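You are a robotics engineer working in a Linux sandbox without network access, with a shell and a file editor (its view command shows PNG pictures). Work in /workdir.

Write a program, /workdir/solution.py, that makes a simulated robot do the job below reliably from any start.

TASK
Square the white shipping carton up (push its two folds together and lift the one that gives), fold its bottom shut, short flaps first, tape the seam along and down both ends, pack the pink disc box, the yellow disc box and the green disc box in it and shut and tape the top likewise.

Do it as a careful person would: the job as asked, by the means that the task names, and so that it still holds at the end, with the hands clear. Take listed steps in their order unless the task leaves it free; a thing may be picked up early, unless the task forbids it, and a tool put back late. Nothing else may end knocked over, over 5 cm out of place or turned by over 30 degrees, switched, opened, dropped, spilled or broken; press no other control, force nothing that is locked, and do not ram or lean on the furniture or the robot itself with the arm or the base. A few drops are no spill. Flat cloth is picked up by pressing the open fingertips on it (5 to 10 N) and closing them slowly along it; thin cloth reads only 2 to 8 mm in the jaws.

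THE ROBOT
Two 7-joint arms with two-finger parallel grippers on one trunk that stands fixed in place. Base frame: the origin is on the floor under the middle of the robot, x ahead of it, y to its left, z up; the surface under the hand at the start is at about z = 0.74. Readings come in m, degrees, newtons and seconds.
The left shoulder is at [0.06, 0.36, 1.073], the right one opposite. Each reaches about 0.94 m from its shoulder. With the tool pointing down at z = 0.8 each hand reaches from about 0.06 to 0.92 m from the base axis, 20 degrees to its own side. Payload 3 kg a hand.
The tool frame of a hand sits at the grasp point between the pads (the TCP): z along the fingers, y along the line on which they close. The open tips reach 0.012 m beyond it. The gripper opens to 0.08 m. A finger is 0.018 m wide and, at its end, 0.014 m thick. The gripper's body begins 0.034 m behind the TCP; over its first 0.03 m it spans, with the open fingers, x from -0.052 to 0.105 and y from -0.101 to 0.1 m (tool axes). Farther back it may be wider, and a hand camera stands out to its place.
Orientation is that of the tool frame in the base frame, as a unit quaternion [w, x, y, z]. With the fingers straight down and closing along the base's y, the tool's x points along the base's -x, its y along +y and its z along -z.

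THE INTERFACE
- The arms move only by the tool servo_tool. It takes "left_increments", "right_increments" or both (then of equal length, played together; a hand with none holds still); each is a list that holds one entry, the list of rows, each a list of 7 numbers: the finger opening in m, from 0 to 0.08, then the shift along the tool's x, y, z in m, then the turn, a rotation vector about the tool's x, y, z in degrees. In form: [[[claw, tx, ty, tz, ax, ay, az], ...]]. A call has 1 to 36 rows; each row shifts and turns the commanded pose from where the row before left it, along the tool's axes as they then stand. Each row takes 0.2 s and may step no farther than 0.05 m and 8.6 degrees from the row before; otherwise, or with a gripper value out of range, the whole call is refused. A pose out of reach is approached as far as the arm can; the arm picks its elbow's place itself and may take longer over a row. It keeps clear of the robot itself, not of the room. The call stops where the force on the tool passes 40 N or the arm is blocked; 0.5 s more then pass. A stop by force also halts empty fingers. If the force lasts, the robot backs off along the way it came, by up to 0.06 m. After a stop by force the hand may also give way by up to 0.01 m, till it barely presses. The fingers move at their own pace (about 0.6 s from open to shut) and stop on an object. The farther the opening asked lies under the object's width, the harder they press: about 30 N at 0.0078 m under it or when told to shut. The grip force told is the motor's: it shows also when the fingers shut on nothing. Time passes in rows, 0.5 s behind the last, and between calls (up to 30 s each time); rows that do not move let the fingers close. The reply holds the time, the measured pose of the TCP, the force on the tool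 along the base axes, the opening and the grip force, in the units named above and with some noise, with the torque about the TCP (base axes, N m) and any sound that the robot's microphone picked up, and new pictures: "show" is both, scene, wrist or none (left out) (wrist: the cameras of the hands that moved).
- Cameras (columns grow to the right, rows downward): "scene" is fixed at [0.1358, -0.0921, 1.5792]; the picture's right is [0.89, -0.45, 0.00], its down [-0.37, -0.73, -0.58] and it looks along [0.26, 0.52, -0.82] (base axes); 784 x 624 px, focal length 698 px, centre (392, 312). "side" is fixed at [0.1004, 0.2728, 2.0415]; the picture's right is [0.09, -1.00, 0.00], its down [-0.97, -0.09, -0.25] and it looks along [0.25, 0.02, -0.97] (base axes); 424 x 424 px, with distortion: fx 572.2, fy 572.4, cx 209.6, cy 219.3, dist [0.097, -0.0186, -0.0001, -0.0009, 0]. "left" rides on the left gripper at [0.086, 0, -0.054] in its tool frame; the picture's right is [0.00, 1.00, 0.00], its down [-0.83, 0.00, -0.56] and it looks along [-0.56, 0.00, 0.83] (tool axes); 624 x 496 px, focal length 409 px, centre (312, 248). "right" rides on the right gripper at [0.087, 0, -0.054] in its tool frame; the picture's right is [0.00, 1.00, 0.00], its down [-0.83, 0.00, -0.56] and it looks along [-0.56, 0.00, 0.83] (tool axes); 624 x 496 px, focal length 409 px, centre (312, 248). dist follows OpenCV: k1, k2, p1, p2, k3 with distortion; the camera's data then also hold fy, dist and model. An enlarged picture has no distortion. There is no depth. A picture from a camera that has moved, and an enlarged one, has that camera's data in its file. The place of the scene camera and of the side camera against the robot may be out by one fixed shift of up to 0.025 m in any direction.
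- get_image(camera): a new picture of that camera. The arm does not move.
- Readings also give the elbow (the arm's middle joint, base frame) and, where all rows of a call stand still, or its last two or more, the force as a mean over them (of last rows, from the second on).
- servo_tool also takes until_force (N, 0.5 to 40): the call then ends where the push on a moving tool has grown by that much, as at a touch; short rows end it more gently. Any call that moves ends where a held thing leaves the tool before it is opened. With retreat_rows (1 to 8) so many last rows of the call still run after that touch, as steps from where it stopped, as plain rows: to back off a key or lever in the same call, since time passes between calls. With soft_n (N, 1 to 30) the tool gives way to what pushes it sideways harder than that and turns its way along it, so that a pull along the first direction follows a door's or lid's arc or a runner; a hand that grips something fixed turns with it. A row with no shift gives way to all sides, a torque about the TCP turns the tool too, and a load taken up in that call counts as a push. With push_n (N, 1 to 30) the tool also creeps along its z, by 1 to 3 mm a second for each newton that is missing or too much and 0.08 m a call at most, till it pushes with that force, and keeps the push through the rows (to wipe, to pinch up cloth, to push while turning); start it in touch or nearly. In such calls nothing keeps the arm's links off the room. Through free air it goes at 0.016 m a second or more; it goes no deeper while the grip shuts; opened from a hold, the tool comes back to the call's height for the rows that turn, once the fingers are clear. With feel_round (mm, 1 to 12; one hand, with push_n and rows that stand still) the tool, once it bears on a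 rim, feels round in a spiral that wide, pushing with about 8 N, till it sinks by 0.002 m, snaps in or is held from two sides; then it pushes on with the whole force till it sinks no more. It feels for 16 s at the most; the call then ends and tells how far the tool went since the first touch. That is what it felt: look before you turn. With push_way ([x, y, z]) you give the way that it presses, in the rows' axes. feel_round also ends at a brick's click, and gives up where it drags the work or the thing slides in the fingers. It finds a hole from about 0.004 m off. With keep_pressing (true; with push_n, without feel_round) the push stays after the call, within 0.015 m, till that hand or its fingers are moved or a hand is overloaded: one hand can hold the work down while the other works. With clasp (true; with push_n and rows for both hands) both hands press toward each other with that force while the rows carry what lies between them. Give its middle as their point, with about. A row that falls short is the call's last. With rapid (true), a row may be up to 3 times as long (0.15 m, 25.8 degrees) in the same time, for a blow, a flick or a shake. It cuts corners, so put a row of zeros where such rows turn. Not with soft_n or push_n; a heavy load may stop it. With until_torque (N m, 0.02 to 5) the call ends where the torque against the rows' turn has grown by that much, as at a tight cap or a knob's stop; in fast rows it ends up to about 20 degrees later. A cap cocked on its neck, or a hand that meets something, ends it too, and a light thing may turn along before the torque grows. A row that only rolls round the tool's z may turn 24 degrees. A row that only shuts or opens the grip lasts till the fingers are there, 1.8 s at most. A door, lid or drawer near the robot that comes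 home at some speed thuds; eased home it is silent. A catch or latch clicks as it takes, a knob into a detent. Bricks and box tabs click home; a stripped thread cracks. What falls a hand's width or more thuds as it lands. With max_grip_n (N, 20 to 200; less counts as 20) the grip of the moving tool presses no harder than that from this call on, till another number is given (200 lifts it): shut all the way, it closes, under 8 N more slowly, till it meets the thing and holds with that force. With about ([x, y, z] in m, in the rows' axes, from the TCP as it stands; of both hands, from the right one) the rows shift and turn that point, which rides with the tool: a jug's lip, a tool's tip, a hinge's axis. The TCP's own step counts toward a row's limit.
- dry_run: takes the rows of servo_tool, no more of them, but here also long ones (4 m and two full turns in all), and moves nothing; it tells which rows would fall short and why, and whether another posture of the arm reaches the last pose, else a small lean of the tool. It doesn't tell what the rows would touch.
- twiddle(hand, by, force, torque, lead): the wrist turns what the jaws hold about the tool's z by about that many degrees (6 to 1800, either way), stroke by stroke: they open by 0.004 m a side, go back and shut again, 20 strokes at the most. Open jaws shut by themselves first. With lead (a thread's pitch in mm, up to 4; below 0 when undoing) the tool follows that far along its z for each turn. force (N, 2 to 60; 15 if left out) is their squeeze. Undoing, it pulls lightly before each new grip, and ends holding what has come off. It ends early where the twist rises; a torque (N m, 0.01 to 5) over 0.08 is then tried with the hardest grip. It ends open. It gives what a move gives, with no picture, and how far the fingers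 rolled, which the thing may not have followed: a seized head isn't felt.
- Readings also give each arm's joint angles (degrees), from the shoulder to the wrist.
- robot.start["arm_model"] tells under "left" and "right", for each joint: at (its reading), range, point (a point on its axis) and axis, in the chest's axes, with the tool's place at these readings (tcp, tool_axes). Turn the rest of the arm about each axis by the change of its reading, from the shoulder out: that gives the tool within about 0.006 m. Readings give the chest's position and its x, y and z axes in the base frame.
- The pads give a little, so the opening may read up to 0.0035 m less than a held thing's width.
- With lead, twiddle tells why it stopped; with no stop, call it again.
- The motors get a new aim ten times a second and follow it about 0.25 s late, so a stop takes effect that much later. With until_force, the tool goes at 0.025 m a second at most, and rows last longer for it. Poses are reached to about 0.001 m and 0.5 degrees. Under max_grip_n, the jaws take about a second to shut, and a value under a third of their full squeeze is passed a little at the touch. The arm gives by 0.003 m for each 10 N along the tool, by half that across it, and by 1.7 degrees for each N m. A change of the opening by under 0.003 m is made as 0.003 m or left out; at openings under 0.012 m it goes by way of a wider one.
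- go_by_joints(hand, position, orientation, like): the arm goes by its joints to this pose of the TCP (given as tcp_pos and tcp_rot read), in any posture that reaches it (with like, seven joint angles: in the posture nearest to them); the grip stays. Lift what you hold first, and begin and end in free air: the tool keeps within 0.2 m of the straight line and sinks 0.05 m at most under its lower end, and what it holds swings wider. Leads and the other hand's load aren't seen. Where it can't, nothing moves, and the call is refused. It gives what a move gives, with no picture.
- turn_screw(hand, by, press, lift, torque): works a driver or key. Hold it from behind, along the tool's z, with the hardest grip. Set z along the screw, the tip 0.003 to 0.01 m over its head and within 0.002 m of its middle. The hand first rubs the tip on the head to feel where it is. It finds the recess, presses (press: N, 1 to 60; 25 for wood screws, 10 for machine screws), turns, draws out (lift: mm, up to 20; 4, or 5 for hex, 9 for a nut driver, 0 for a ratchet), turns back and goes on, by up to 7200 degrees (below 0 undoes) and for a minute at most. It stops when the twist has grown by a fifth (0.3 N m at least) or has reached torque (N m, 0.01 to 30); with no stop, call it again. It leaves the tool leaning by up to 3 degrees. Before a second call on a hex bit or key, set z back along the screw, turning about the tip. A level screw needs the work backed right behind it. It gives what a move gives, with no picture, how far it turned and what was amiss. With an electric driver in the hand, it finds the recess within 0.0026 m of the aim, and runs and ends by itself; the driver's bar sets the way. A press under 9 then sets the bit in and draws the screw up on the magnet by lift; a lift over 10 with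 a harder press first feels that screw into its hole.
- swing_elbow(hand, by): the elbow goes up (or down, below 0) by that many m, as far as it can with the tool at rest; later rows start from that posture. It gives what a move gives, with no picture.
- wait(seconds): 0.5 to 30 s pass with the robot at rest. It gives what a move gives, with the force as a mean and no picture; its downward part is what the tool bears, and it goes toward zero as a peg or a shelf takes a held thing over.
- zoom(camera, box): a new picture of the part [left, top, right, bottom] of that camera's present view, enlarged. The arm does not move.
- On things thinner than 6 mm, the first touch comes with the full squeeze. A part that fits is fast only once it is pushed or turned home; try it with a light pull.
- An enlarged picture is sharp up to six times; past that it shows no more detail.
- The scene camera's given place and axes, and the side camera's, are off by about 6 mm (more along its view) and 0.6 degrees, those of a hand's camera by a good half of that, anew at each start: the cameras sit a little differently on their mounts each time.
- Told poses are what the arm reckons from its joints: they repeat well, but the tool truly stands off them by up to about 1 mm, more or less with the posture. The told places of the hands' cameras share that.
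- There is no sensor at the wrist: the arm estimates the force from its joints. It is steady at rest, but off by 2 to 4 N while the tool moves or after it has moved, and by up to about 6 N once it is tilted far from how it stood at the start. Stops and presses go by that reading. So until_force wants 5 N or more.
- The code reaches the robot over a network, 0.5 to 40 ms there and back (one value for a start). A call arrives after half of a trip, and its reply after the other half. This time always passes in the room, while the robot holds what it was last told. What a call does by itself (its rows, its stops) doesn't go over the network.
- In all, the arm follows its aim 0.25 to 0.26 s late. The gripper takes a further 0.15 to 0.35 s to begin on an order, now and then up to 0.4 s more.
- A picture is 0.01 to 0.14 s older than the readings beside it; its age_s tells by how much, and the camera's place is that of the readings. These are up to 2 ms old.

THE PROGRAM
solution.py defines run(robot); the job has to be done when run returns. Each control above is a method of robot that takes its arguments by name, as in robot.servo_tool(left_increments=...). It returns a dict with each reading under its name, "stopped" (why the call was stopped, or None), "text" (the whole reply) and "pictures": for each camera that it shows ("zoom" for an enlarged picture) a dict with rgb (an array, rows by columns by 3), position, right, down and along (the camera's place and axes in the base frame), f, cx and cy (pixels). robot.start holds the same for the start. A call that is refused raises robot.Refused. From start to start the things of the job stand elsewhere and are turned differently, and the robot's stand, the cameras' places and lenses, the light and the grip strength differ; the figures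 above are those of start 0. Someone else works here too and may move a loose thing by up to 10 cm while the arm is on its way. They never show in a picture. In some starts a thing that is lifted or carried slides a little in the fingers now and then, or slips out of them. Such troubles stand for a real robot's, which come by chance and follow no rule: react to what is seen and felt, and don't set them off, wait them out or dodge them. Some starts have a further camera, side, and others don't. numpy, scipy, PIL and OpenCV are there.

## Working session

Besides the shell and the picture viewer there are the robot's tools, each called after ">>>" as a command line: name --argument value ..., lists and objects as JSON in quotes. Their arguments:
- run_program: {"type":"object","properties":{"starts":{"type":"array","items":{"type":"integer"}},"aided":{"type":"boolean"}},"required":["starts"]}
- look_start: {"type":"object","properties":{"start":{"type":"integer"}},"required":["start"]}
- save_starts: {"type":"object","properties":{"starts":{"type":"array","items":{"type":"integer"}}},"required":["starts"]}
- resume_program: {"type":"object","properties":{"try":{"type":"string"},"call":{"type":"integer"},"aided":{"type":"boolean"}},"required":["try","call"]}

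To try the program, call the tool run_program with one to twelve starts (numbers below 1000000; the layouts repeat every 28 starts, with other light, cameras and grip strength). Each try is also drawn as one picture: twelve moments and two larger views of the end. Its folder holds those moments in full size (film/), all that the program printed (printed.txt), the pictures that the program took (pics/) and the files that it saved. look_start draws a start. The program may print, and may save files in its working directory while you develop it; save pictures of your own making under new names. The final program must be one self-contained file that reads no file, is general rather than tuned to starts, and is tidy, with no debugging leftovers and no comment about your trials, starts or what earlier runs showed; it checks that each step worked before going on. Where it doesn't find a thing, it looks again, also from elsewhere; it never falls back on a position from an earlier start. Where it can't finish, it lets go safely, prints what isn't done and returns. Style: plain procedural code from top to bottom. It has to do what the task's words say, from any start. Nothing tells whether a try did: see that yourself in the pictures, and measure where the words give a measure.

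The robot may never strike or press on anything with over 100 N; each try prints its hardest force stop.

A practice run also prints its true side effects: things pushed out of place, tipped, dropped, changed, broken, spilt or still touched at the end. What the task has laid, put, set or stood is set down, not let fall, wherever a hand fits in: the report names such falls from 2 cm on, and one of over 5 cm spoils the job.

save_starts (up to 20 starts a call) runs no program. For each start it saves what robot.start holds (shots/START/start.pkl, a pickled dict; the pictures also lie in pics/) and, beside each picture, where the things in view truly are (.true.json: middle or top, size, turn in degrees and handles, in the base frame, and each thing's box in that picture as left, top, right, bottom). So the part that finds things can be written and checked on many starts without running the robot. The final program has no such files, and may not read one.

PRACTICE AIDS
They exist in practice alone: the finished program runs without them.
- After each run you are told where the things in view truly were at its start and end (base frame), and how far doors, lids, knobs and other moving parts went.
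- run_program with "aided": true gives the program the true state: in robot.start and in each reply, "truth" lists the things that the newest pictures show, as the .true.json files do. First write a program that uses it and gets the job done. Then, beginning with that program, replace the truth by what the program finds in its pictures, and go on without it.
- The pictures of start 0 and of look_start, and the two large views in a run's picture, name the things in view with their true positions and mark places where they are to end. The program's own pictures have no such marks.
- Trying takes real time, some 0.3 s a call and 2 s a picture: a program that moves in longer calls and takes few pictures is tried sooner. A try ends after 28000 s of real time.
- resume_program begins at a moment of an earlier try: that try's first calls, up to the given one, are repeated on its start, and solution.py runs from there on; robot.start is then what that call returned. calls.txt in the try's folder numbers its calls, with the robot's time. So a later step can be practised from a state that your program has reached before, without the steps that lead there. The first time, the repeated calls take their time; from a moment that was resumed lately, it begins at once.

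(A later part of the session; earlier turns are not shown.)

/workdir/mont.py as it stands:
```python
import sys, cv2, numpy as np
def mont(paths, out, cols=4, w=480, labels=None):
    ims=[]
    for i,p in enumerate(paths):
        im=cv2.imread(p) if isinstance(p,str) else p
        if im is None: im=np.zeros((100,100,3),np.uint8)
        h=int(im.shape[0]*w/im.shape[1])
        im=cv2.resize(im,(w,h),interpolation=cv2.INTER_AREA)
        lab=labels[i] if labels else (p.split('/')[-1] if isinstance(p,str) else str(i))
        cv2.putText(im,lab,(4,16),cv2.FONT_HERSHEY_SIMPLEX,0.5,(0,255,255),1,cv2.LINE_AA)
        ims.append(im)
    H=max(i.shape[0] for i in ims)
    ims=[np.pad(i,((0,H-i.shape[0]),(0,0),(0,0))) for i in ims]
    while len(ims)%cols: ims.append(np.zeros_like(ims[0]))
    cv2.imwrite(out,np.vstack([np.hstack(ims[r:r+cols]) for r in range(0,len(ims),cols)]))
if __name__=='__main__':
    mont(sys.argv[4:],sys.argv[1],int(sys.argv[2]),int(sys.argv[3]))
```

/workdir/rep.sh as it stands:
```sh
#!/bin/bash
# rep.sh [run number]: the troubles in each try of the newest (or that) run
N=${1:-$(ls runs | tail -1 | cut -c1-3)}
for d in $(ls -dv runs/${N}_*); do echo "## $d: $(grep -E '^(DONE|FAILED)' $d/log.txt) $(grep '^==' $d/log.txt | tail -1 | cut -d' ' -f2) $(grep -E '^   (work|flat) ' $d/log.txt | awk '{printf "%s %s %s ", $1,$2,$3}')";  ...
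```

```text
truly, at the start (base frame, m): white shipping carton middle [0.549, 0.255, 0.741], turned -78.0 degrees; disc box middle [0.474, 0.536, 0.778], turned 153.0 degrees; white shipping carton inside top [0.505, 0.246, 0.813], turned -78.0 degrees; disc box middle [0.683, 0.506, 0.778], turned 26.0 degrees; disc box middle [0.577, 0.438, 0.778], turned 83.0 degrees; white shipping carton back bottom flap middle [0.494, 0.101, 0.75], turned to 0.0 degrees (shut 90.0, open 0.0); white shipping carton right bottom flap middle [0.503, 0.072, 0.744], turned to -0.0 degrees (shut 90.0, open 0.0); white shipping carton back wall middle [0.577, 0.118, 0.75], turned to 178.0 degrees (shut 90.0, open 0.0); white shipping carton right wall middle [0.583, 0.089, 0.744], turned to 2.0 degrees (shut 90.0, open 0.0); white shipping carton front bottom flap middle [0.465, 0.238, 0.741], turned to 0.0 degrees (shut 90.0, open 0.0); white shipping carton back top flap middle [0.661, 0.136, 0.75], turned to 0.0 degrees (shut 90.0, open 0.0); white shipping carton right top flap middle [0.664, 0.106, 0.744], turned to -0.0 degrees (shut 90.0, open 0.0); white shipping carton left bottom flap middle [0.462, 0.268, 0.747], turned to 0.0 degrees (shut 90.0, open 0.0); red tape gun middle [0.572, -0.142, 0.769], turned -6.0 degrees; white shipping carton left wall middle [0.542, 0.285, 0.747], turned to 2.0 degrees (shut 90.0, open 0.0); white shipping carton front top flap middle [0.632, 0.273, 0.741], turned to 0.0 degrees (shut 90.0, open 0.0)
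truly, at the end (base frame, m): white shipping carton middle [0.531, 0.197, 0.791], turned 5.0 degrees; disc box middle [0.584, 0.157, 0.784], turned 7.0 degrees; white shipping carton inside top [0.538, 0.126, 0.747], turned 5.0 degrees; disc box middle [0.587, 0.105, 0.784], turned 4.0 degrees; disc box middle [0.491, 0.146, 0.784], turned 6.0 degrees; white shipping carton back top flap middle [0.541, 0.09, 0.841], turned to 90.0 degrees (shut 90.0, open 0.0); white shipping carton left top flap middle [0.472, 0.12, 0.838], turned to 90.0 degrees (shut 90.0, open 0.0); white shipping carton front top flap middle [0.534, 0.162, 0.841], turned to 90.3 degrees (shut 90.0, open 0.0); white shipping carton back wall middle [0.545, 0.055, 0.791], turned to 90.3 degrees (shut 90.0, open 0.0); white shipping carton right top flap middle [0.604, 0.132, 0.838], turned to 90.0 degrees (shut 90.0, open 0.0)
truly, parts that move: white shipping carton back bottom flap turns from 90 (shut) to 0 (open) degrees: 0 at the start, -1.8 to 90.3 on the way, 90 at the end; white shipping carton right bottom flap turns from 90 (shut) to 0 (open) degrees: -0 at the start, -0 to 106.9 on the way, 89.7 at the end; white shipping carton back wall turns from 90 (shut) to 0 (open) degrees: 178 at the start, 48.6 to 178 on the way, 90.3 at the end; white shipping carton right wall turns from 90 (shut) to 0 (open) degrees: 2 at the start, 2 to 131.4 on the way, 89.7 at the end; white shipping carton front bottom flap turns from 90 (shut) to 0 (open) degrees: 0 at the start, -1.5 to 90.3 on the way, 90 at the end; white shipping carton back top flap turns from 90 (shut) to 0 (open) degrees: 0 at the start, -106.9 to 90.3 on the way, 90 at the end; white shipping carton right top flap turns from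 90 (shut) to 0 (open) degrees: -0 at the start, -0 to 101.8 on the way, 90 at the end; white shipping carton left bottom flap turns from 90 (shut) to 0 (open) degrees: 0 at the start, 0 to 108.7 on the way, 89.7 at the end

start 158: the program ran to its end; ended at 1146 s after 482 calls; force stops 0; side effects: none; picture: runs/132_start158/film.png
truly, at the start (base frame, m): white shipping carton middle [0.476, 0.154, 0.741], turned -89.0 degrees; disc box middle [0.497, 0.436, 0.778], turned 177.0 degrees; white shipping carton inside top [0.432, 0.154, 0.813], turned -89.0 degrees; disc box middle [0.681, 0.275, 0.778], turned 54.0 degrees; disc box middle [0.627, 0.382, 0.778], turned 134.0 degrees; white shipping carton back top flap middle [0.563, 0.015, 0.75], turned to 0.0 degrees (shut 90.0, open 0.0); red tape gun middle [0.637, -0.222, 0.769], turned 5.0 degrees; white shipping carton back wall middle [0.478, 0.014, 0.75], turned to 178.0 degrees (shut 90.0, open 0.0); leaflet middle [0.896, 0.142, 0.873], turned -87.0 degrees; white shipping carton front top flap middle [0.562, 0.155, 0.741], turned to 0.0 degrees (shut 90.0, open 0.0); white shipping carton left top flap middle [0.558, 0.185, 0.747], turned to 0.0 degrees (shut 90.0, open 0.0); white shipping carton left bottom flap middle [0.394, 0.183, 0.747], turned to 0.0 degrees (shut 90.0, open 0.0); white shipping carton left wall middle [0.476, 0.184, 0.747], turned to 2.0 degrees (shut 90.0, open 0.0); white shipping carton back bottom flap middle [0.392, 0.013, 0.75], turned to 0.0 degrees (shut 90.0, open 0.0); white shipping carton front bottom flap middle [0.391, 0.153, 0.741], turned to 0.0 degrees (shut 90.0, open 0.0)
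truly, at the end (base frame, m): white shipping carton middle [0.524, 0.163, 0.791], turned 0.0 degrees; white shipping carton inside top [0.524, 0.092, 0.747], turned 0.0 degrees; disc box middle [0.57, 0.063, 0.784], turned 180.0 degrees; disc box middle [0.479, 0.117, 0.784], turned 1.0 degrees; white shipping carton back top flap middle [0.524, 0.056, 0.841], turned to 90.1 degrees (shut 90.0, open 0.0); white shipping carton left top flap middle [0.458, 0.092, 0.838], turned to 90.0 degrees (shut 90.0, open 0.0); white shipping carton front top flap middle [0.524, 0.128, 0.841], turned to 90.3 degrees (shut 90.0, open 0.0); white shipping carton back wall middle [0.523, 0.02, 0.791], turned to 90.2 degrees (shut 90.0, open 0.0); white shipping carton right top flap middle [0.59, 0.091, 0.838], turned to 90.0 degrees (shut 90.0, open 0.0)
truly, parts that move: white shipping carton back top flap turns from 90 (shut) to 0 (open) degrees: 0 at the start, -108.1 to 90.4 on the way, 90.1 at the end; white shipping carton back wall turns from 90 (shut) to 0 (open) degrees: 178 at the start, 48.5 to 178 on the way, 90.2 at the end; white shipping carton front top flap turns from 90 (shut) to 0 (open) degrees: 0 at the start, -108.2 to 90.3 on the way, 90.3 at the end; white shipping carton left top flap turns from 90 (shut) to 0 (open) degrees: 0 at the start, 0 to 101.7 on the way, 90 at the end; white shipping carton left bottom flap turns from 90 (shut) to 0 (open) degrees: 0 at the start, 0 to 116.3 on the way, 89.7 at the end; white shipping carton left wall turns from 90 (shut) to 0 (open) degrees: 2 at the start, 2 to 131.5 on the way, 89.8 at the end; white shipping carton back bottom flap turns from 90 (shut) to 0 (open) degrees: 0 at the start, -1.6 to 90.3 on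 the way, 90 at the end; white shipping carton front bottom flap turns from 90 (shut) to 0 (open) degrees: 0 at the start, -1.5 to 90.3 on the way, 90 at the end

start 159: the program ran to its end; ended at 1167 s after 481 calls; force stops 1, the hardest at 40 N; side effects: none; picture: runs/132_start159/film.png
truly, at the start (base frame, m): disc box middle [0.423, 0.411, 0.778], turned -77.0 degrees; white shipping carton inside top [0.625, 0.27, 0.813], turned -88.0 degrees; disc box middle [0.602, 0.495, 0.778], turned -4.0 degrees; disc box middle [0.714, 0.441, 0.778], turned -45.0 degrees; red tape gun middle [0.611, -0.105, 0.769], turned 31.0 degrees; white shipping carton right bottom flap middle [0.592, 0.099, 0.744], turned to -0.0 degrees (shut 90.0, open 0.0); white shipping carton back bottom flap middle [0.588, 0.129, 0.75], turned to 0.0 degrees (shut 90.0, open 0.0); white shipping carton right wall middle [0.674, 0.101, 0.744], turned to 2.0 degrees (shut 90.0, open 0.0); white shipping carton back wall middle [0.674, 0.131, 0.75], turned to 178.0 degrees (shut 90.0, open 0.0); white shipping carton left bottom flap middle [0.587, 0.299, 0.747], turned to 0.0 degrees (shut 90.0, open 0.0)
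truly, at the end (base frame, m): white shipping carton middle [0.541, 0.191, 0.791], turned 2.0 degrees; white shipping carton inside top [0.543, 0.12, 0.747], turned 2.0 degrees; disc box middle [0.496, 0.145, 0.784], turned -178.0 degrees; white shipping carton left top flap middle [0.477, 0.118, 0.838], turned to 90.0 degrees (shut 90.0, open 0.0); white shipping carton back top flap middle [0.544, 0.084, 0.841], turned to 90.1 degrees (shut 90.0, open 0.0); white shipping carton front top flap middle [0.542, 0.156, 0.841], turned to 90.3 degrees (shut 90.0, open 0.0); white shipping carton back wall middle [0.545, 0.048, 0.791], turned to 90.2 degrees (shut 90.0, open 0.0); white shipping carton right top flap middle [0.609, 0.122, 0.838], turned to 90.0 degrees (shut 90.0, open 0.0); white shipping carton left wall middle [0.442, 0.117, 0.791], turned to 89.8 degrees (shut 90.0, open 0.0)
truly, parts that move: white shipping carton right bottom flap turns from 90 (shut) to 0 (open) degrees: -0 at the start, -0 to 108.7 on the way, 89.7 at the end; white shipping carton back bottom flap turns from 90 (shut) to 0 (open) degrees: 0 at the start, -1.5 to 90.3 on the way, 90 at the end; white shipping carton right wall turns from 90 (shut) to 0 (open) degrees: 2 at the start, 2 to 131.4 on the way, 89.8 at the end; white shipping carton back wall turns from 90 (shut) to 0 (open) degrees: 178 at the start, 48.6 to 178 on the way, 90.2 at the end; white shipping carton left bottom flap turns from 90 (shut) to 0 (open) degrees: 0 at the start, 0 to 105.8 on the way, 89.7 at the end; white shipping carton left wall turns from 90 (shut) to 0 (open) degrees: 2 at the start, 2 to 131.4 on the way, 89.8 at the end; white shipping carton back top flap turns from 90 (shut) to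 0 (open) degrees: 0 at the start, -107.6 to 90.3 on the way, 90.1 at the end; white shipping carton front bottom flap turns from 90 (shut) to 0 (open) degrees: 0 at the start, -1.5 to 90.3 on the way, 90 at the end

start 160: the program ran to its end; ended at 1130 s after 449 calls; force stops 0; side effects: none; picture: runs/132_start160/film.png
truly, at the start (base frame, m): white shipping carton middle [0.628, 0.222, 0.741], turned -106.0 degrees; disc box middle [0.623, 0.484, 0.778], turned 180.0 degrees; white shipping carton inside top [0.586, 0.234, 0.813], turned -106.0 degrees; disc box middle [0.6, 0.391, 0.778], turned 64.0 degrees; disc box middle [0.497, 0.466, 0.778], turned -161.0 degrees; white shipping carton back bottom flap middle [0.508, 0.11, 0.75], turned to 0.0 degrees (shut 90.0, open 0.0); white shipping carton right bottom flap middle [0.503, 0.081, 0.744], turned to -0.0 degrees (shut 90.0, open 0.0); white shipping carton back wall middle [0.59, 0.087, 0.75], turned to 178.0 degrees (shut 90.0, open 0.0); white shipping carton front bottom flap middle [0.546, 0.245, 0.741], turned to 0.0 degrees (shut 90.0, open 0.0); red tape gun middle [0.565, -0.099, 0.769], turned 9.0 degrees; white shipping carton back top flap middle [0.672, 0.064, 0.75], turned to 0.0 degrees (shut 90.0, open 0.0); white shipping carton left bottom flap middle [0.558, 0.273, 0.747], turned to 0.0 degrees (shut 90.0, open 0.0); white shipping carton right top flap middle [0.661, 0.036, 0.744], turned to -0.0 degrees (shut 90.0, open 0.0); white shipping carton left wall middle [0.637, 0.251, 0.747], turned to 2.0 degrees (shut 90.0, open 0.0); white shipping carton front top flap middle [0.711, 0.198, 0.741], turned to 0.0 degrees (shut 90.0, open 0.0);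 white shipping carton left top flap middle [0.716, 0.228, 0.747], turned to 0.0 degrees (shut 90.0, open 0.0)
truly, at the end (base frame, m): white shipping carton middle [0.498, 0.191, 0.791], turned 2.0 degrees; disc box middle [0.547, 0.148, 0.784], turned -178.0 degrees; white shipping carton inside top [0.5, 0.12, 0.747], turned 2.0 degrees; disc box middle [0.551, 0.091, 0.784], turned 1.0 degrees; disc box middle [0.453, 0.144, 0.784], turned -178.0 degrees; white shipping carton front top flap middle [0.499, 0.155, 0.841], turned to 90.3 degrees (shut 90.0, open 0.0); white shipping carton left top flap middle [0.434, 0.118, 0.838], turned to 90.0 degrees (shut 90.0, open 0.0); white shipping carton back top flap middle [0.501, 0.083, 0.841], turned to 90.1 degrees (shut 90.0, open 0.0); white shipping carton right top flap middle [0.566, 0.121, 0.838], turned to 90.0 degrees (shut 90.0, open 0.0); white shipping carton back wall middle [0.502, 0.048, 0.791], turned to 90.2 degrees (shut 90.0, open 0.0); white shipping carton left wall middle [0.398, 0.116, 0.791], turned to 89.8 degrees (shut 90.0, open 0.0)
truly, parts that move: white shipping carton back bottom flap turns from 90 (shut) to 0 (open) degrees: 0 at the start, -1.7 to 90.4 on the way, 90 at the end; white shipping carton right bottom flap turns from 90 (shut) to 0 (open) degrees: -0 at the start, -0 to 106.8 on the way, 89.7 at the end; white shipping carton back wall turns from 90 (shut) to 0 (open) degrees: 178 at the start, 48.5 to 178 on the way, 90.2 at the end; white shipping carton front bottom flap turns from 90 (shut) to 0 (open) degrees: 0 at the start, -1.5 to 90.3 on the way, 90 at the end; white shipping carton back top flap turns from 90 (shut) to 0 (open) degrees: 0 at the start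, -108.3 to 90.3 on the way, 90.1 at the end; white shipping carton left bottom flap turns from 90 (shut) to 0 (open) degrees: 0 at the start, 0 to 110.7 on the way, 89.7 at the end; white shipping carton right top flap turns from 90 (shut) to 0 (open) degrees: -0 at the start, -0 to 101.8 on the way, 90 at the end; white shipping carton left wall turns from 90 (shut) to 0 (open) degrees: 2 at the start, 2 to 131.5 on the way, 89.8 at the end

start 161: the program ran to its end; ended at 1045 s after 422 calls; force stops 0; side effects: none; picture: runs/132_start161/film.png
truly, at the start (base frame, m): white shipping carton middle [0.463, 0.237, 0.741], turned -85.0 degrees; disc box middle [0.412, 0.399, 0.778], turned 88.0 degrees; white shipping carton inside top [0.419, 0.234, 0.813], turned -85.0 degrees; disc box middle [0.66, 0.369, 0.778], turned 168.0 degrees; disc box middle [0.569, 0.447, 0.778], turned -41.0 degrees; white shipping carton back wall middle [0.475, 0.098, 0.75], turned to 178.0 degrees (shut 90.0, open 0.0); white shipping carton right wall middle [0.478, 0.068, 0.744], turned to 2.0 degrees (shut 90.0, open 0.0); white shipping carton back top flap middle [0.561, 0.105, 0.75], turned to 0.0 degrees (shut 90.0, open 0.0); white shipping carton back bottom flap middle [0.39, 0.091, 0.75], turned to 0.0 degrees (shut 90.0, open 0.0); white shipping carton right top flap middle [0.56, 0.075, 0.744], turned to -0.0 degrees (shut 90.0, open 0.0); white shipping carton right bottom flap middle [0.396, 0.061, 0.744], turned to -0.0 degrees (shut 90.0, open 0.0); white shipping carton front top flap middle [0.549, 0.245, 0.741], turned to 0.0 degrees (shut 90.0, open 0.0); white shipping carton front bottom flap middle [0.378, 0.23, 0.741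], turned to 0.0 degrees (shut 90.0, open 0.0); white shipping carton left wall middle [0.461, 0.267, 0.747], turned to 2.0 degrees (shut 90.0, open 0.0); white shipping carton left top flap middle [0.543, 0.274, 0.747], turned to 0.0 degrees (shut 90.0, open 0.0); white shipping carton left bottom flap middle [0.379, 0.26, 0.747], turned to 0.0 degrees (shut 90.0, open 0.0)
truly, at the end (base frame, m): white shipping carton middle [0.523, 0.163, 0.791], turned 0.0 degrees; disc box middle [0.569, 0.121, 0.784], turned 180.0 degrees; white shipping carton inside top [0.523, 0.092, 0.747], turned 0.0 degrees; disc box middle [0.572, 0.063, 0.784], turned -180.0 degrees; disc box middle [0.477, 0.118, 0.784], turned 0.0 degrees; white shipping carton back top flap middle [0.522, 0.056, 0.841], turned to 90.1 degrees (shut 90.0, open 0.0); white shipping carton left top flap middle [0.456, 0.092, 0.838], turned to 90.0 degrees (shut 90.0, open 0.0); white shipping carton front top flap middle [0.523, 0.128, 0.841], turned to 90.3 degrees (shut 90.0, open 0.0); white shipping carton back wall middle [0.522, 0.02, 0.791], turned to 90.0 degrees (shut 90.0, open 0.0); white shipping carton right top flap middle [0.588, 0.092, 0.838], turned to 90.0 degrees (shut 90.0, open 0.0); white shipping carton left wall middle [0.421, 0.092, 0.791], turned to 90.0 degrees (shut 90.0, open 0.0)
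truly, parts that move: white shipping carton back wall turns from 90 (shut) to 0 (open) degrees: 178 at the start, 48 to 178 on the way, 90 at the end; white shipping carton right wall turns from 90 (shut) to 0 (open) degrees: 2 at the start, 2 to 132 on the way, 90 at the end; white shipping carton back top flap turns from 90 (shut) to 0 (open) degrees: 0 at the start, -107 to 90.4 on the way, 90.1 at the end; white shipping carton back bottom flap turns from 90 (shut) to 0 (open) degrees: 0 at the start, -1.5 to 90.4 on the way, 90 at the end; white shipping carton right top flap turns from 90 (shut) to 0 (open) degrees: -0 at the start, -0 to 101.8 on the way, 90 at the end; white shipping carton right bottom flap turns from 90 (shut) to 0 (open) degrees: -0 at the start, -0 to 109.7 on the way, 89.7 at the end; white shipping carton front top flap turns from 90 (shut) to 0 (open) degrees: 0 at the start, -107.7 to 90.3 on the way, 90.3 at the end; white shipping carton front bottom flap turns from 90 (shut) to 0 (open) degrees: 0 at the start, -1.5 to 90.3 on the way, 90 at the end

start 162: the program ran to its end; ended at 1049 s after 431 calls; force stops 0; side effects: none; picture: runs/132_start162/film.png
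truly, at the start (base frame, m): white shipping carton middle [0.57, 0.19, 0.741], turned -90.0 degrees; disc box middle [0.439, 0.422, 0.778], turned 115.0 degrees; white shipping carton inside top [0.525, 0.19, 0.813], turned -90.0 degrees; disc box middle [0.542, 0.429, 0.778], turned 42.0 degrees; disc box middle [0.754, 0.37, 0.778], turned 150.0 degrees; white shipping carton back bottom flap middle [0.485, 0.05, 0.75], turned to 0.0 degrees (shut 90.0, open 0.0); white shipping carton right bottom flap middle [0.488, 0.02, 0.744], turned to -0.0 degrees (shut 90.0, open 0.0); white shipping carton back wall middle [0.57, 0.05, 0.75], turned to 178.0 degrees (shut 90.0, open 0.0); white shipping carton front bottom flap middle [0.485, 0.19, 0.741], turned to 0.0 degrees (shut 90.0, open 0.0); white shipping carton right wall middle [0.57, 0.02, 0.744], turned to 2.0 degrees (shut 90.0, open 0.0); white shipping carton left bottom flap middle [0.488, 0.22, 0.747], turned to 0.0 degrees (shut 90.0, open 0.0); white shipping carton left wall middle [0.57, 0.22, 0.747], turned to 2.0 degrees (shut 90.0, open 0.0); white shipping carton back top flap middle [0.655, 0.05, 0.75], turned to 0.0 degrees (shut 90.0, open 0.0); white shipping carton right top flap middle [0.652, 0.02, 0.744], turned to -0.0 degrees (shut 90.0, open 0.0); white shipping carton front top flap middle [0.655, 0.19, 0.741], turned to 0.0 degrees (shut 90.0, open 0.0); red tape gun middle [0.589, -0.186, 0.769], turned 10.0 degrees
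truly, at the end (base frame, m): white shipping carton middle [0.541, 0.15, 0.791], turned -1.0 degrees; disc box middle [0.587, 0.107, 0.784], turned -1.0 degrees; white shipping carton inside top [0.54, 0.078, 0.747], turned -1.0 degrees; disc box middle [0.585, 0.052, 0.784], turned -2.0 degrees; disc box middle [0.495, 0.105, 0.784], turned -2.0 degrees; white shipping carton back top flap middle [0.539, 0.042, 0.841], turned to 90.1 degrees (shut 90.0, open 0.0); white shipping carton front top flap middle [0.54, 0.114, 0.841], turned to 90.3 degrees (shut 90.0, open 0.0); white shipping carton left top flap middle [0.474, 0.079, 0.838], turned to 90.0 degrees (shut 90.0, open 0.0); white shipping carton back wall middle [0.539, 0.007, 0.791], turned to 90.3 degrees (shut 90.0, open 0.0); white shipping carton right top flap middle [0.606, 0.077, 0.838], turned to 90.0 degrees (shut 90.0, open 0.0)
truly, parts that move: white shipping carton back bottom flap turns from 90 (shut) to 0 (open) degrees: 0 at the start, -1.8 to 90.3 on the way, 90 at the end; white shipping carton right bottom flap turns from 90 (shut) to 0 (open) degrees: -0 at the start, -0 to 103.8 on the way, 89.7 at the end; white shipping carton back wall turns from 90 (shut) to 0 (open) degrees: 178 at the start, 48.8 to 178 on the way, 90.3 at the end; white shipping carton front bottom flap turns from 90 (shut) to 0 (open) degrees: 0 at the start, -1.5 to 90.3 on the way, 90 at the end; white shipping carton right wall turns from 90 (shut) to 0 (open) degrees: 2 at the start, 2 to 131.2 on the way, 89.7 at the end; white shipping carton left bottom flap turns from 90 (shut) to 0 (open) degrees: 0 at the start, 0 to 116.2 on the way, 89.7 at the end; white shipping carton left wall turns from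 90 (shut) to 0 (open) degrees: 2 at the start, 2 to 131.2 on the way, 89.7 at the end; white shipping carton back top flap turns from 90 (shut) to 0 (open) degrees: 0 at the start, -108 to 90.4 on the way, 90.1 at the end

start 163: the program ran to its end; ended at 1220 s after 511 calls; force stops 0; side effects: none; picture: runs/132_start163/film.png
truly, at the start (base frame, m): white shipping carton middle [0.546, 0.17, 0.741], turned -86.0 degrees; disc box middle [0.558, 0.343, 0.778], turned 23.0 degrees; white shipping carton inside top [0.501, 0.167, 0.813], turned -86.0 degrees; disc box middle [0.67, 0.312, 0.778], turned -9.0 degrees; disc box middle [0.651, 0.428, 0.778], turned 120.0 degrees; white shipping carton back wall middle [0.555, 0.03, 0.75], turned to 178.0 degrees (shut 90.0, open 0.0); white shipping carton right wall middle [0.557, 0.0, 0.744], turned to 2.0 degrees (shut 90.0, open 0.0); white shipping carton back top flap middle [0.64, 0.036, 0.75], turned to 0.0 degrees (shut 90.0, open 0.0); white shipping carton right top flap middle [0.638, 0.006, 0.744], turned to -0.0 degrees (shut 90.0, open 0.0); white shipping carton back bottom flap middle [0.469, 0.025, 0.75], turned to 0.0 degrees (shut 90.0, open 0.0); white shipping carton right bottom flap middle [0.475, -0.005, 0.744], turned to -0.0 degrees (shut 90.0, open 0.0); white shipping carton front top flap middle [0.631, 0.175, 0.741], turned to 0.0 degrees (shut 90.0, open 0.0); white shipping carton left wall middle [0.544, 0.2, 0.747], turned to 2.0 degrees (shut 90.0, open 0.0); white shipping carton left top flap middle [0.626, 0.205, 0.747], turned to 0.0 degrees (shut 90.0, open 0.0); white shipping carton front bottom flap middle [0.46, 0.165, 0.741], turned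 to 0.0 degrees (shut 90.0, open 0.0); white shipping carton left bottom flap middle [0.462, 0.195, 0.747], turned to 0.0 degrees (shut 90.0, open 0.0)
truly, at the end (base frame, m): white shipping carton middle [0.542, 0.181, 0.791], turned 1.0 degrees; disc box middle [0.587, 0.137, 0.784], turned -179.0 degrees; white shipping carton inside top [0.543, 0.109, 0.747], turned 1.0 degrees; disc box middle [0.591, 0.08, 0.784], turned -180.0 degrees; disc box middle [0.497, 0.134, 0.784], turned 1.0 degrees; white shipping carton back top flap middle [0.543, 0.073, 0.841], turned to 90.1 degrees (shut 90.0, open 0.0); white shipping carton left top flap middle [0.477, 0.109, 0.838], turned to 90.0 degrees (shut 90.0, open 0.0); white shipping carton front top flap middle [0.542, 0.145, 0.841], turned to 90.3 degrees (shut 90.0, open 0.0); white shipping carton right top flap middle [0.609, 0.11, 0.838], turned to 90.0 degrees (shut 90.0, open 0.0); white shipping carton back wall middle [0.544, 0.038, 0.791], turned to 90.2 degrees (shut 90.0, open 0.0); white shipping carton left wall middle [0.441, 0.108, 0.791], turned to 89.8 degrees (shut 90.0, open 0.0)
truly, parts that move: white shipping carton back wall turns from 90 (shut) to 0 (open) degrees: 178 at the start, 48.2 to 178 on the way, 90.2 at the end; white shipping carton right wall turns from 90 (shut) to 0 (open) degrees: 2 at the start, 2 to 131.8 on the way, 89.8 at the end; white shipping carton back top flap turns from 90 (shut) to 0 (open) degrees: 0 at the start, -107.9 to 90.3 on the way, 90.1 at the end; white shipping carton right top flap turns from 90 (shut) to 0 (open) degrees: -0 at the start, -0 to 101.8 on the way, 90 at the end; white shipping carton back bottom flap turns from 90 (shut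) to 0 (open) degrees: 0 at the start, -1.7 to 90.3 on the way, 90 at the end; white shipping carton right bottom flap turns from 90 (shut) to 0 (open) degrees: -0 at the start, -0 to 110 on the way, 89.7 at the end; white shipping carton front top flap turns from 90 (shut) to 0 (open) degrees: 0 at the start, -108.5 to 90.3 on the way, 90.3 at the end; white shipping carton left wall turns from 90 (shut) to 0 (open) degrees: 2 at the start, 2 to 131.8 on the way, 89.8 at the end

start 164: the program ran to its end; ended at 1008 s after 410 calls; force stops 0; side effects: none; picture: runs/132_start164/film.png
truly, at the start (base frame, m): white shipping carton middle [0.652, 0.175, 0.741], turned -100.0 degrees; disc box middle [0.513, 0.357, 0.778], turned 130.0 degrees; white shipping carton inside top [0.608, 0.183, 0.813], turned -100.0 degrees; disc box middle [0.726, 0.368, 0.778], turned 114.0 degrees; disc box middle [0.638, 0.392, 0.778], turned -73.0 degrees; white shipping carton back wall middle [0.629, 0.038, 0.75], turned to 178.0 degrees (shut 90.0, open 0.0); white shipping carton right wall middle [0.624, 0.008, 0.744], turned to 2.0 degrees (shut 90.0, open 0.0); white shipping carton back top flap middle [0.713, 0.023, 0.75], turned to 0.0 degrees (shut 90.0, open 0.0); red tape gun middle [0.674, -0.158, 0.769], turned 16.0 degrees; white shipping carton back bottom flap middle [0.545, 0.052, 0.75], turned to 0.0 degrees (shut 90.0, open 0.0); white shipping carton right bottom flap middle [0.543, 0.022, 0.744], turned to -0.0 degrees (shut 90.0, open 0.0); white shipping carton front top flap middle [0.737, 0.161, 0.741], turned to 0.0 degrees (shut 90.0, open 0.0); white shipping carton front bottom flap middle [0.568, 0.19, 0.741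], turned to 0.0 degrees (shut 90.0, open 0.0); white shipping carton left wall middle [0.658, 0.205, 0.747], turned to 2.0 degrees (shut 90.0, open 0.0); white shipping carton left top flap middle [0.738, 0.191, 0.747], turned to 0.0 degrees (shut 90.0, open 0.0); white shipping carton left bottom flap middle [0.577, 0.219, 0.747], turned to 0.0 degrees (shut 90.0, open 0.0)
truly, at the end (base frame, m): white shipping carton middle [0.556, 0.165, 0.791], turned 0.0 degrees; disc box middle [0.605, 0.123, 0.784], turned 180.0 degrees; white shipping carton inside top [0.556, 0.093, 0.747], turned 0.0 degrees; disc box middle [0.604, 0.067, 0.784], turned -180.0 degrees; disc box middle [0.508, 0.121, 0.784], turned -180.0 degrees; white shipping carton back top flap middle [0.556, 0.057, 0.841], turned to 90.1 degrees (shut 90.0, open 0.0); white shipping carton left top flap middle [0.49, 0.093, 0.838], turned to 90.0 degrees (shut 90.0, open 0.0); white shipping carton front top flap middle [0.556, 0.129, 0.841], turned to 90.3 degrees (shut 90.0, open 0.0); white shipping carton back wall middle [0.556, 0.022, 0.791], turned to 90.2 degrees (shut 90.0, open 0.0); white shipping carton right top flap middle [0.622, 0.093, 0.838], turned to 90.0 degrees (shut 90.0, open 0.0); white shipping carton left wall middle [0.454, 0.093, 0.791], turned to 89.8 degrees (shut 90.0, open 0.0)
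truly, parts that move: white shipping carton back wall turns from 90 (shut) to 0 (open) degrees: 178 at the start, 48.3 to 178 on the way, 90.2 at the end; white shipping carton right wall turns from 90 (shut) to 0 (open) degrees: 2 at the start, 2 to 131.7 on the way, 89.8 at the end; white shipping carton back top flap turns from 90 (shut) to 0 (open) degrees: 0 at the start, -107.8 to 90.3 on the way, 90.1 at the end; white shipping carton back bottom flap turns from 90 (shut) to 0 (open) degrees: 0 at the start, -1.7 to 90.3 on the way, 90 at the end; white shipping carton right bottom flap turns from 90 (shut) to 0 (open) degrees: -0 at the start, -0 to 107.8 on the way, 89.7 at the end; white shipping carton front top flap turns from 90 (shut) to 0 (open) degrees: 0 at the start, -108.8 to 90.3 on the way, 90.3 at the end; white shipping carton front bottom flap turns from 90 (shut) to 0 (open) degrees: 0 at the start, -1.5 to 90.3 on the way, 90 at the end; white shipping carton left wall turns from 90 (shut) to 0 (open) degrees: 2 at the start, 2 to 131.7 on the way, 89.8 at the end

start 166: the program ran to its end; ended at 1058 s after 428 calls; force stops 0; side effects: none; picture: runs/132_start166/film.png
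truly, at the start (base frame, m): white shipping carton middle [0.604, 0.222, 0.741], turned -86.0 degrees; disc box middle [0.444, 0.432, 0.778], turned -98.0 degrees; white shipping carton inside top [0.56, 0.219, 0.813], turned -86.0 degrees; disc box middle [0.57, 0.459, 0.778], turned 123.0 degrees; disc box middle [0.72, 0.446, 0.778], turned -85.0 degrees; white shipping carton back bottom flap middle [0.529, 0.076, 0.75], turned to 0.0 degrees (shut 90.0, open 0.0); white shipping carton right bottom flap middle [0.535, 0.047, 0.744], turned to -0.0 degrees (shut 90.0, open 0.0); white shipping carton back wall middle [0.614, 0.082, 0.75], turned to 178.0 degrees (shut 90.0, open 0.0); white shipping carton right wall middle [0.617, 0.052, 0.744], turned to 2.0 degrees (shut 90.0, open 0.0); red tape gun middle [0.572, -0.144, 0.769], turned -10.0 degrees; white shipping carton front bottom flap middle [0.519, 0.216, 0.741], turned to 0.0 degrees (shut 90.0, open 0.0); white shipping carton right top flap middle [0.698, 0.058, 0.744], turned to -0.0 degrees (shut 90.0, open 0.0); white shipping carton back top flap middle [0.7, 0.089, 0.75], turned to 0.0 degrees (shut 90.0, open 0.0); white shipping carton left bottom flap middle [0.52, 0.246, 0.747], turned to 0.0 degrees (shut 90.0, open 0.0); white shipping carton left wall middle [0.602, 0.252, 0.747], turned to 2.0 degrees (shut 90.0, open 0.0); white shipping carton front top flap middle [0.69, 0.228, 0.741], turned to 0.0 degrees (shut 90.0, open 0.0)
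truly, at the end (base frame, m): white shipping carton middle [0.518, 0.155, 0.791], turned 2.0 degrees; disc box middle [0.566, 0.111, 0.784], turned 1.0 degrees; white shipping carton inside top [0.52, 0.083, 0.747], turned 2.0 degrees; disc box middle [0.567, 0.057, 0.784], turned -178.0 degrees; disc box middle [0.474, 0.109, 0.784], turned -178.0 degrees; white shipping carton back top flap middle [0.521, 0.047, 0.841], turned to 90.1 degrees (shut 90.0, open 0.0); white shipping carton left top flap middle [0.454, 0.081, 0.838], turned to 90.0 degrees (shut 90.0, open 0.0); white shipping carton front top flap middle [0.519, 0.119, 0.841], turned to 90.3 degrees (shut 90.0, open 0.0); white shipping carton back wall middle [0.522, 0.011, 0.791], turned to 90.2 degrees (shut 90.0, open 0.0); white shipping carton right top flap middle [0.586, 0.085, 0.838], turned to 90.0 degrees (shut 90.0, open 0.0); white shipping carton left wall middle [0.418, 0.08, 0.791], turned to 89.8 degrees (shut 90.0, open 0.0)
truly, parts that move: white shipping carton back bottom flap turns from 90 (shut) to 0 (open) degrees: 0 at the start, -1.6 to 90.3 on the way, 90 at the end; white shipping carton right bottom flap turns from 90 (shut) to 0 (open) degrees: -0 at the start, -0 to 107.8 on the way, 89.7 at the end; white shipping carton back wall turns from 90 (shut) to 0 (open) degrees: 178 at the start, 49.1 to 178 on the way, 90.2 at the end; white shipping carton right wall turns from 90 (shut) to 0 (open) degrees: 2 at the start, 2 to 130.9 on the way, 89.8 at the end; white shipping carton front bottom flap turns from 90 (shut) to 0 (open) degrees: 0 at the start, -1.5 to 90.3 on the way, 90 at the end; white shipping carton right top flap turns from 90 (shut) to 0 (open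) degrees: -0 at the start, -0 to 101.8 on the way, 90 at the end; white shipping carton back top flap turns from 90 (shut) to 0 (open) degrees: 0 at the start, -108.2 to 90.3 on the way, 90.1 at the end; white shipping carton left bottom flap turns from 90 (shut) to 0 (open) degrees: 0 at the start, 0 to 109.4 on the way, 89.7 at the end
```

```bash
cd /workdir; ./rep.sh 132 200 14; grep -A40 "== 16" runs/132_start156/log.txt | cut -c1-260
```

```text
## runs/132_start154: DONE t=1110 17 work 557,133,-6 0.3+0.5 flat 611,214,-10 1.3+1.9 
     !! t=182.9 right hand : row 3 (row 3: the arm is stretched; short by 0.029 m and 0.0 degrees)
   shift yellow 596,515,15 596,475,15 askew 89
## runs/132_start155: DONE t=1017 17 work 524,83,0 0.3+0.2 flat 455,104,5 0.5+1.2 
## runs/132_start156: FAILED tape the top 16 work 553,101,0 0.3+0.1 flat 526,59,0 0.1+0.9 
   shift pink 678,457,160 678,457,115 askew -30
   shift green 634,346,14 634,366,14 askew 0
     !! t=813.7 heard: thud
     !! t=813.7 stopped in row 4 (left hand): the held thing left the tool
SNAG pack the green box: a move was stopped: stopped in row 4 (left hand): the held thing left the tool
[snag] t=813.7 | L p=577,238,1094 e=0,0,0 F=0,3,1 g=0.0 q=-2,-4,15,120,1,64,-161 | R p=356,-180,1282 e=0,1,0 F=0,0,-2 q=11,-43,11,128,14,86,-36
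SNAG It has not worked to pack the green box.
   shift green 586,280,9 686,320,9 askew -90
SNAG tape the top: a move was stopped: stopped in row 5 (right hand): the force on the tool changed by as much as was asked
[snag] t=1118.2 | L p=486,95,856 e=1,1,6 F=0,5,9 q=7,15,23,137,-13,29,42 | R p=707,94,1040 e=0,0,0 F=1,3,-1 g=22.4 q=23,46,-1,84,113,82,41
SNAG Cannot go on: Snag('the right arm has no posture for the next move').
SNAG Traceback (most recent call last):
SNAG The hands stay where they are: the right arm has no posture for the next move.
## runs/132_start157: DONE t=1193 17 work 539,130,6 0.2+0.3 flat 670,166,10 2.3+1.0 
   shift pink 474,532,153 474,512,109 askew -44
   shift pink 474,528,120 474,508,120 askew 0
   shift yellow 684,503,26 684,483,41 askew 14
## runs/132_start158: DONE t=1146 17 work 525,100,0 0.1+0.2 flat 476,84,1 -0.7+1.0 
     !! t=313.0 stopped in row 7 (right hand): the held thing left the tool
SNAG tape the bottom: a move was stopped: stopped in row 7 (right hand): the held thing left the tool
[snag] t=313.0 | L p=439,92,926 e=2,-2,6 F=0,0,5 q=-26,-1,61,144,2,37,39 | R p=602,-196,910 e=0,0,0 F=1,-3,-2 g=0.0 q=5,27,6,105,21,72,8
SNAG It has not worked to tape the bottom.
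     !! t=730.5 heard: thud
     !! t=730.5 stopped in row 16 (left hand): the held thing left the tool
SNAG pack the yellow box: a move was stopped: stopped in row 16 (left hand): the held thing left the tool
[snag] t=730.5 | L p=686,284,1048 e=0,0,0 F=-2,0,0 g=0.0 q=-9,16,17,102,-5,63,-116 | R p=328,-181,1282 e=0,0,0 F=-2,0,-1 q=10,-48,12,130,15,88,-35
SNAG It has not worked to pack the yellow box.
## runs/132_start159: DONE t=1167 17 work 538,131,0 0.2+0.2 flat 446,77,0 3.6+1.4 
     !! t=90.6 stopped in row 21 (right hand):  40 N 
SNAG square the carton up: a move was stopped: stopped in row 21 (right hand):  40 N 
[snag] t=90.6 | L p=449,259,756 e=0,0,0 F=0,5,-1 q=20,22,-4,152,9,7,98 | R p=450,-92,796 e=0,0,0 F=0,-4,0 q=30,20,4,142,-4,18,-53
     !! t=100.2 heard: thud
SNAG It has not worked to square the carton up.
   shift yellow 601,494,-4 601,454,-4 askew 89
## runs/132_start160: DONE t=1130 17 work 503,112,0 0.2+0.5 flat 596,226,-20 4.9+1.7 
   shift pink 623,484,180 783,464,180 askew 0
   shift yellow 600,390,66 620,510,66 askew 0
## runs/132_start161: DONE t=1045 17 work 525,99,0 0.1+0.2 flat 396,57,0 1.5+1.5 
     ?? t=145.2 wall gap 12 q=26,-37,-8,149,-5,67,111 p=399,259,1096
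SNAG elbow 26,-37,-8,149,-5,67,111
## runs/132_start162: DONE t=1050 17 work 539,83,0 0.3+0.1 flat 521,119,0 0.4+1.0 
## runs/132_start163: DONE t=1220 17 work 553,117,0 0.3+0.2 flat 526,42,0 0.5+0.9 
   shift pink 559,342,23 559,362,53 askew 30
   shift yellow 671,311,171 711,311,186 askew 14
SNAG pack the green box: a move was stopped: stopped (left hand): the held thing left the tool
[snag] t=812.0 | L p=652,395,1096 e=0,0,0 F=1,1,-1 g=0.0 q=3,7,-7,106,1,67,94 | R p=356,-164,1282 e=0,-1,0 F=2,0,0 q=16,-42,9,128,12,85,-32
SNAG It has not worked to pack the green box.
     !! t=854.2 heard: thud
     !! t=854.2 stopped in row 4 (left hand): the held thing left the tool
SNAG pack the green box: a move was stopped: stopped in row 4 (left hand): the held thing left the tool
[snag] t=854.2 | L p=610,335,1094 e=0,0,0 F=1,1,-1 g=0.0 q=-3,-1,6,116,0,65,-108 | R p=356,-163,1282 e=0,0,0 F=0,1,2 q=17,-42,9,128,12,84,-31
## runs/132_start164: DONE t=1008 17 work 552,100,0 0.3+0.1 flat 510,58,-5 0.5+1.0 
## runs/132_start166: DONE t=1058 17 work 520,96,0 0.1+0.2 flat 580,169,-15 1.2+1.0 
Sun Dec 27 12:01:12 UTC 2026
== 16 tape the top t=1072 call=433 g=63 cpu=174
  see tapegun 746,-209,3 q0.79 
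   reach right rank 1.6 s 35,33,-35,72,18,93,-2 -> 33,45,-28,88,24,65,-5 
   reach left rank 1.9 J 5,-10,26,125,5,64,28 -> -6,26,22,125,57,36,-126 
  again stancart 560,93,0,0,86,80,44,46 q0.87 
  again tapegun 747,-210,3 q0.89 
SNAG Trouble while trying to tape the top: a move was stopped: stopped in row 5 (right hand): the force on the tool changed by as much as was asked; the commanded pose now lies on the row's line, as far along as the tool got.
   
   <snag>
[snag] t=1118.2 | L p=486,95,856 e=1,1,6 F=0,5,9 q=7,15,23,137,-13,29,42 | R p=707,94,1040 e=0,0,0 F=1,3,-1 g=22.4 q=23,46,-1,84,113,82,41
SNAG Cannot go on: Snag('the right arm has no posture for the next move').
SNAG Traceback (most recent call last):
  File "solution.py", line 2324, in carry_out
    action(*arguments)
    ~~~~~~^^^^^^^^^^^^
  File "solution.py", line 2130, in tape_seam
    run_tape(top, ahead, holding)
    ~~~~~~~~^^^^^^^^^^^^^^^^^^^^^
  File "solution.py", line 2083, in run_tape
    move(right=rolling(top, ahead, -0.126, DOWN, 5), step=0.005, until_force=15)
    ~~~~^^^^^^^^^^^^^^^^^^^^^^^^^^^^^^^^^^^^^^^^^^^^^^^^^^^^^^^^^^^^^^^^^^^^^^^^
  File "solution.py", line 185, in move
    work(left, right, **options)
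    ~~~~^^^^^^^^^^^^^^^^^^^^^^^^
  File "solution.py", line 178, in work
    raise Snag('a move was stopped: ' + stopped)
<run_path>.Snag: a move was stopped: stopped in row 5 (right hand): the force on the tool changed by as much as was asked; the commanded pose now lies on the row's line, as far along as the tool got

During handling of the above exception, another exception occurred:

Traceback (most recent call last):
  File "solution.py", line 2342, in run
    while to_do and carry_out(*to_do[0]):
                    ~~~~~~~~~^^^^^^^^^^^
  File "solution.py", line 2330, in carry_out
    let_go()
    ~~~~~~^^
  File "solution.py", line 1770, in let_go
    put_back(hand)
    ~~~~~~~~^^^^^^
  File "solution.py", line 1742, in put_back
```

```bash
cd /workdir; tail -32 runs/132_start156/log.txt | cut -c1-200; grep -n "leaf\|see stancart" runs/132_start156/log.txt | tail -12; sed -n 448,482p runs/132_start156/calls.txt | tr '\n' ';'; ls runs/132_start156/*.png; python3 mont.py v/a.png 2 784 runs/132_start156/s02_snag.png runs/132_start156/film/11*.png
```

```text
    ~~~~^^^^^^^^^^^^^^^^^^^^^^^^^^^^^^^^^^^^^^^^^^^^^^^^^^^^^^^^^^^^^^^^^^^^^^^^
  File "solution.py", line 185, in move
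    work(left, right, **options)
    ~~~~^^^^^^^^^^^^^^^^^^^^^^^^
  File "solution.py", line 178, in work
    raise Snag('a move was stopped: ' + stopped)
<run_path>.Snag: a move was stopped: stopped in row 5 (right hand): the force on the tool changed by as much as was asked; the commanded pose now lies on the row's line, as far along as the tool got

During handling of the above exception, another exception occurred:

Traceback (most recent call last):
  File "solution.py", line 2342, in run
    while to_do and carry_out(*to_do[0]):
                    ~~~~~~~~~^^^^^^^^^^^
  File "solution.py", line 2330, in carry_out
    let_go()
    ~~~~~~^^
  File "solution.py", line 1770, in let_go
    put_back(hand)
    ~~~~~~~~^^^^^^
  File "solution.py", line 1742, in put_back
    reach(hand, [home])
    ~~~~~^^^^^^^^^^^^^^
  File "solution.py", line 460, in reach
    travel(hand, over[0], ways)
    ~~~~~~^^^^^^^^^^^^^^^^^^^^^
  File "solution.py", line 397, in travel
    raise Snag('the %s arm has no posture for the next move' % hand)
<run_path>.Snag: the right arm has no posture for the next move

SNAG The hands stay where they are: the right arm has no posture for the next move.
FAILED tape the top
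7:  see leaf 852,205,-18 q0.95 
63:  see stancart 557,102,0,0,1,0,0,-1 q0.59 
67:  see stancart 556,103,0,0,2,-1,-58,-57 q0.76 
82:  see stancart 556,103,0,0,2,-1,-58,-57 q0.72 
91:  see stancart 556,103,0,0,3,-1,-58,-57 q0.68 
109:  see stancart 555,103,0,0,3,0,-58,-57 q0.68 
126:  see stancart 555,105,-1,0,2,-1,-58,-57 q0.66 
132:  see stancart 558,105,0,0,60,60,-57,-57 q0.75 
139:  see stancart 560,94,0,0,86,80,45,45 q0.70 
448 1098.4 s servo_tool;449 1100.3 s servo_tool;450 1102.3 s servo_tool;451 1103.6 s servo_tool;452 1103.6 s get_image;453 1105.2 s servo_tool;454 1111.7 s servo_tool;455 1115.6 s servo_tool;456 1116.6 s servo_tool;457 1118.2 s servo_tool;458 1118.2 s get_image;459 1119.7 s wait;460 1123.3 s servo_tool;461 1125.0 s servo_tool;462 1126.4 s servo_tool;463 1129.7 s servo_tool;464 1130.4 s servo_tool;465 1132.2 s wait;466 1132.9 s servo_tool;467 1134.6 s servo_tool;468 1136.0 s servo_tool;469 1136.7 s servo_tool;470 1137.4 s servo_tool;runs/132_start156/film.png
runs/132_start156/s01_snag.png
runs/132_start156/s02_snag.png
```

View /workdir/v/a.png

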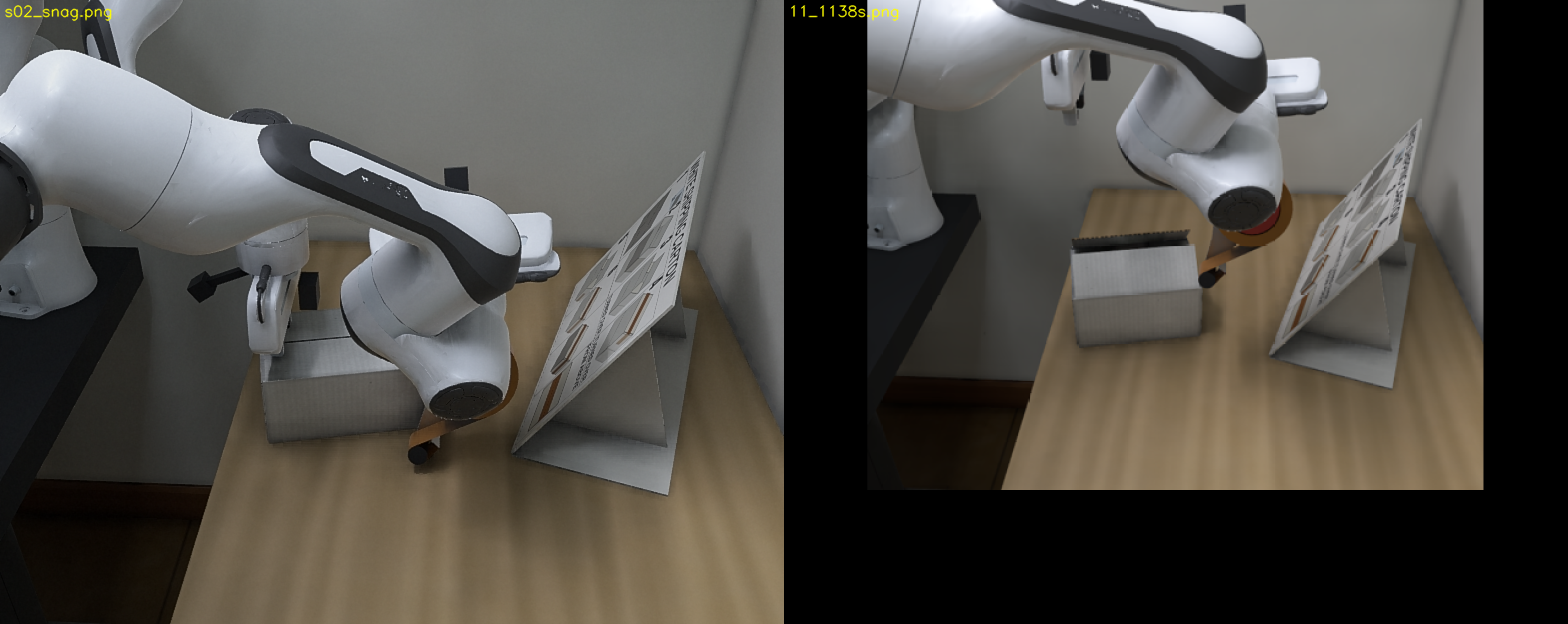

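```bash
cd /workdir; for f in runs/1[0-3]*/log.txt; do grep -A3 "SNAG Trouble while trying to \(tape\|put the tape\).*left the tool" $f | grep "^\[snag" | sed "s|^|$(echo $f | cut -d/ -f2) |" | sed 's/| L p=[^|]*//' | cut -c1-100; done; python3 mont.py v/a.png 3 624 runs/132_start156/pics/452_right.png runs/130_start149/pics/481_right.png $(ls runs/132_start156/pics/*_right.png | tail -2 | head -1)
```

```text
104_start109 [snag] t=472.9 | R p=548,-529,1088 e=0,0,0 F=-2,-1,-3 g=0.0 q=-42,17,9,98,33,105,23
104_start66 [snag] t=396.4 | R p=594,-187,1037 e=0,0,0 F=1,0,-2 g=0.0 q=19,11,-1,107,0,74,2
104_start74 [snag] t=305.4 | R p=610,-241,834 e=0,0,0 F=2,-1,0 g=0.0 q=-5,30,18,115,-10,49,14
105_start109 [snag] t=679.8 | R p=490,-544,1070 e=0,0,0 F=-2,1,-4 g=0.0 q=-36,4,4,113,21,93,14
106_start83 [snag] t=350.0 | R p=635,-42,1147 e=0,0,0 F=0,1,-1 g=0.0 q=-12,23,26,108,95,87,44
111_start100 [snag] t=441.1 | R p=680,-61,1146 e=0,0,0 F=-1,2,-1 g=0.0 q=-19,31,34,99,89,83,47
111_start100 [snag] t=1139.0 | R p=669,-73,1076 e=0,0,0 F=0,0,-2 g=0.0 q=-9,31,19,106,96,87,39
111_start97 [snag] t=1048.2 | R p=603,-153,1061 e=0,0,0 F=1,-1,-1 g=0.0 q=0,20,4,103,56,92,29
111_start97 [snag] t=1202.9 | R p=685,-259,1116 e=0,0,0 F=-2,-1,1 g=17.5 q=20,0,-10,122,-23,27,34
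118_start101 [snag] t=1186.9 | R p=597,-49,1029 e=0,0,0 F=0,1,-3 g=0.0 q=16,29,-8,108,89,98,28
118_start102 [snag] t=310.5 | R p=608,-179,933 e=0,0,0 F=2,1,1 g=0.0 q=-9,30,20,100,21,77,15
130_start146 [snag] t=377.3 | R p=589,1,1121 e=0,0,0 F=-5,0,2 g=0.0 q=-9,21,27,114,98,86,34
130_start153 [snag] t=334.3 | R p=535,-226,852 e=0,0,0 F=0,0,0 g=0.0 q=10,17,4,131,5,44,19
131_start146 [snag] t=376.9 | R p=587,0,1120 e=0,0,0 F=-3,0,2 g=0.0 q=-8,21,27,115,98,86,34
131_start146 [snag] t=523.6 | R p=606,-142,852 e=0,0,0 F=0,1,-1 g=0.0 q=12,30,11,109,-7,54,4
132_start158 [snag] t=313.0 | R p=602,-196,910 e=0,0,0 F=1,-3,-2 g=0.0 q=5,27,6,105,21,72,8[ WARN:0@0.009] global loadsave.cpp:275 findDecoder imread_('runs/132_start156/pics/452_right.png'): can't open/read file: check file path/integrity
[ WARN:0@0.010] global loadsave.cpp:275 findDecoder imread_('runs/130_start149/pics/481_right.png'): can't open/read file: check file path/integrity
```

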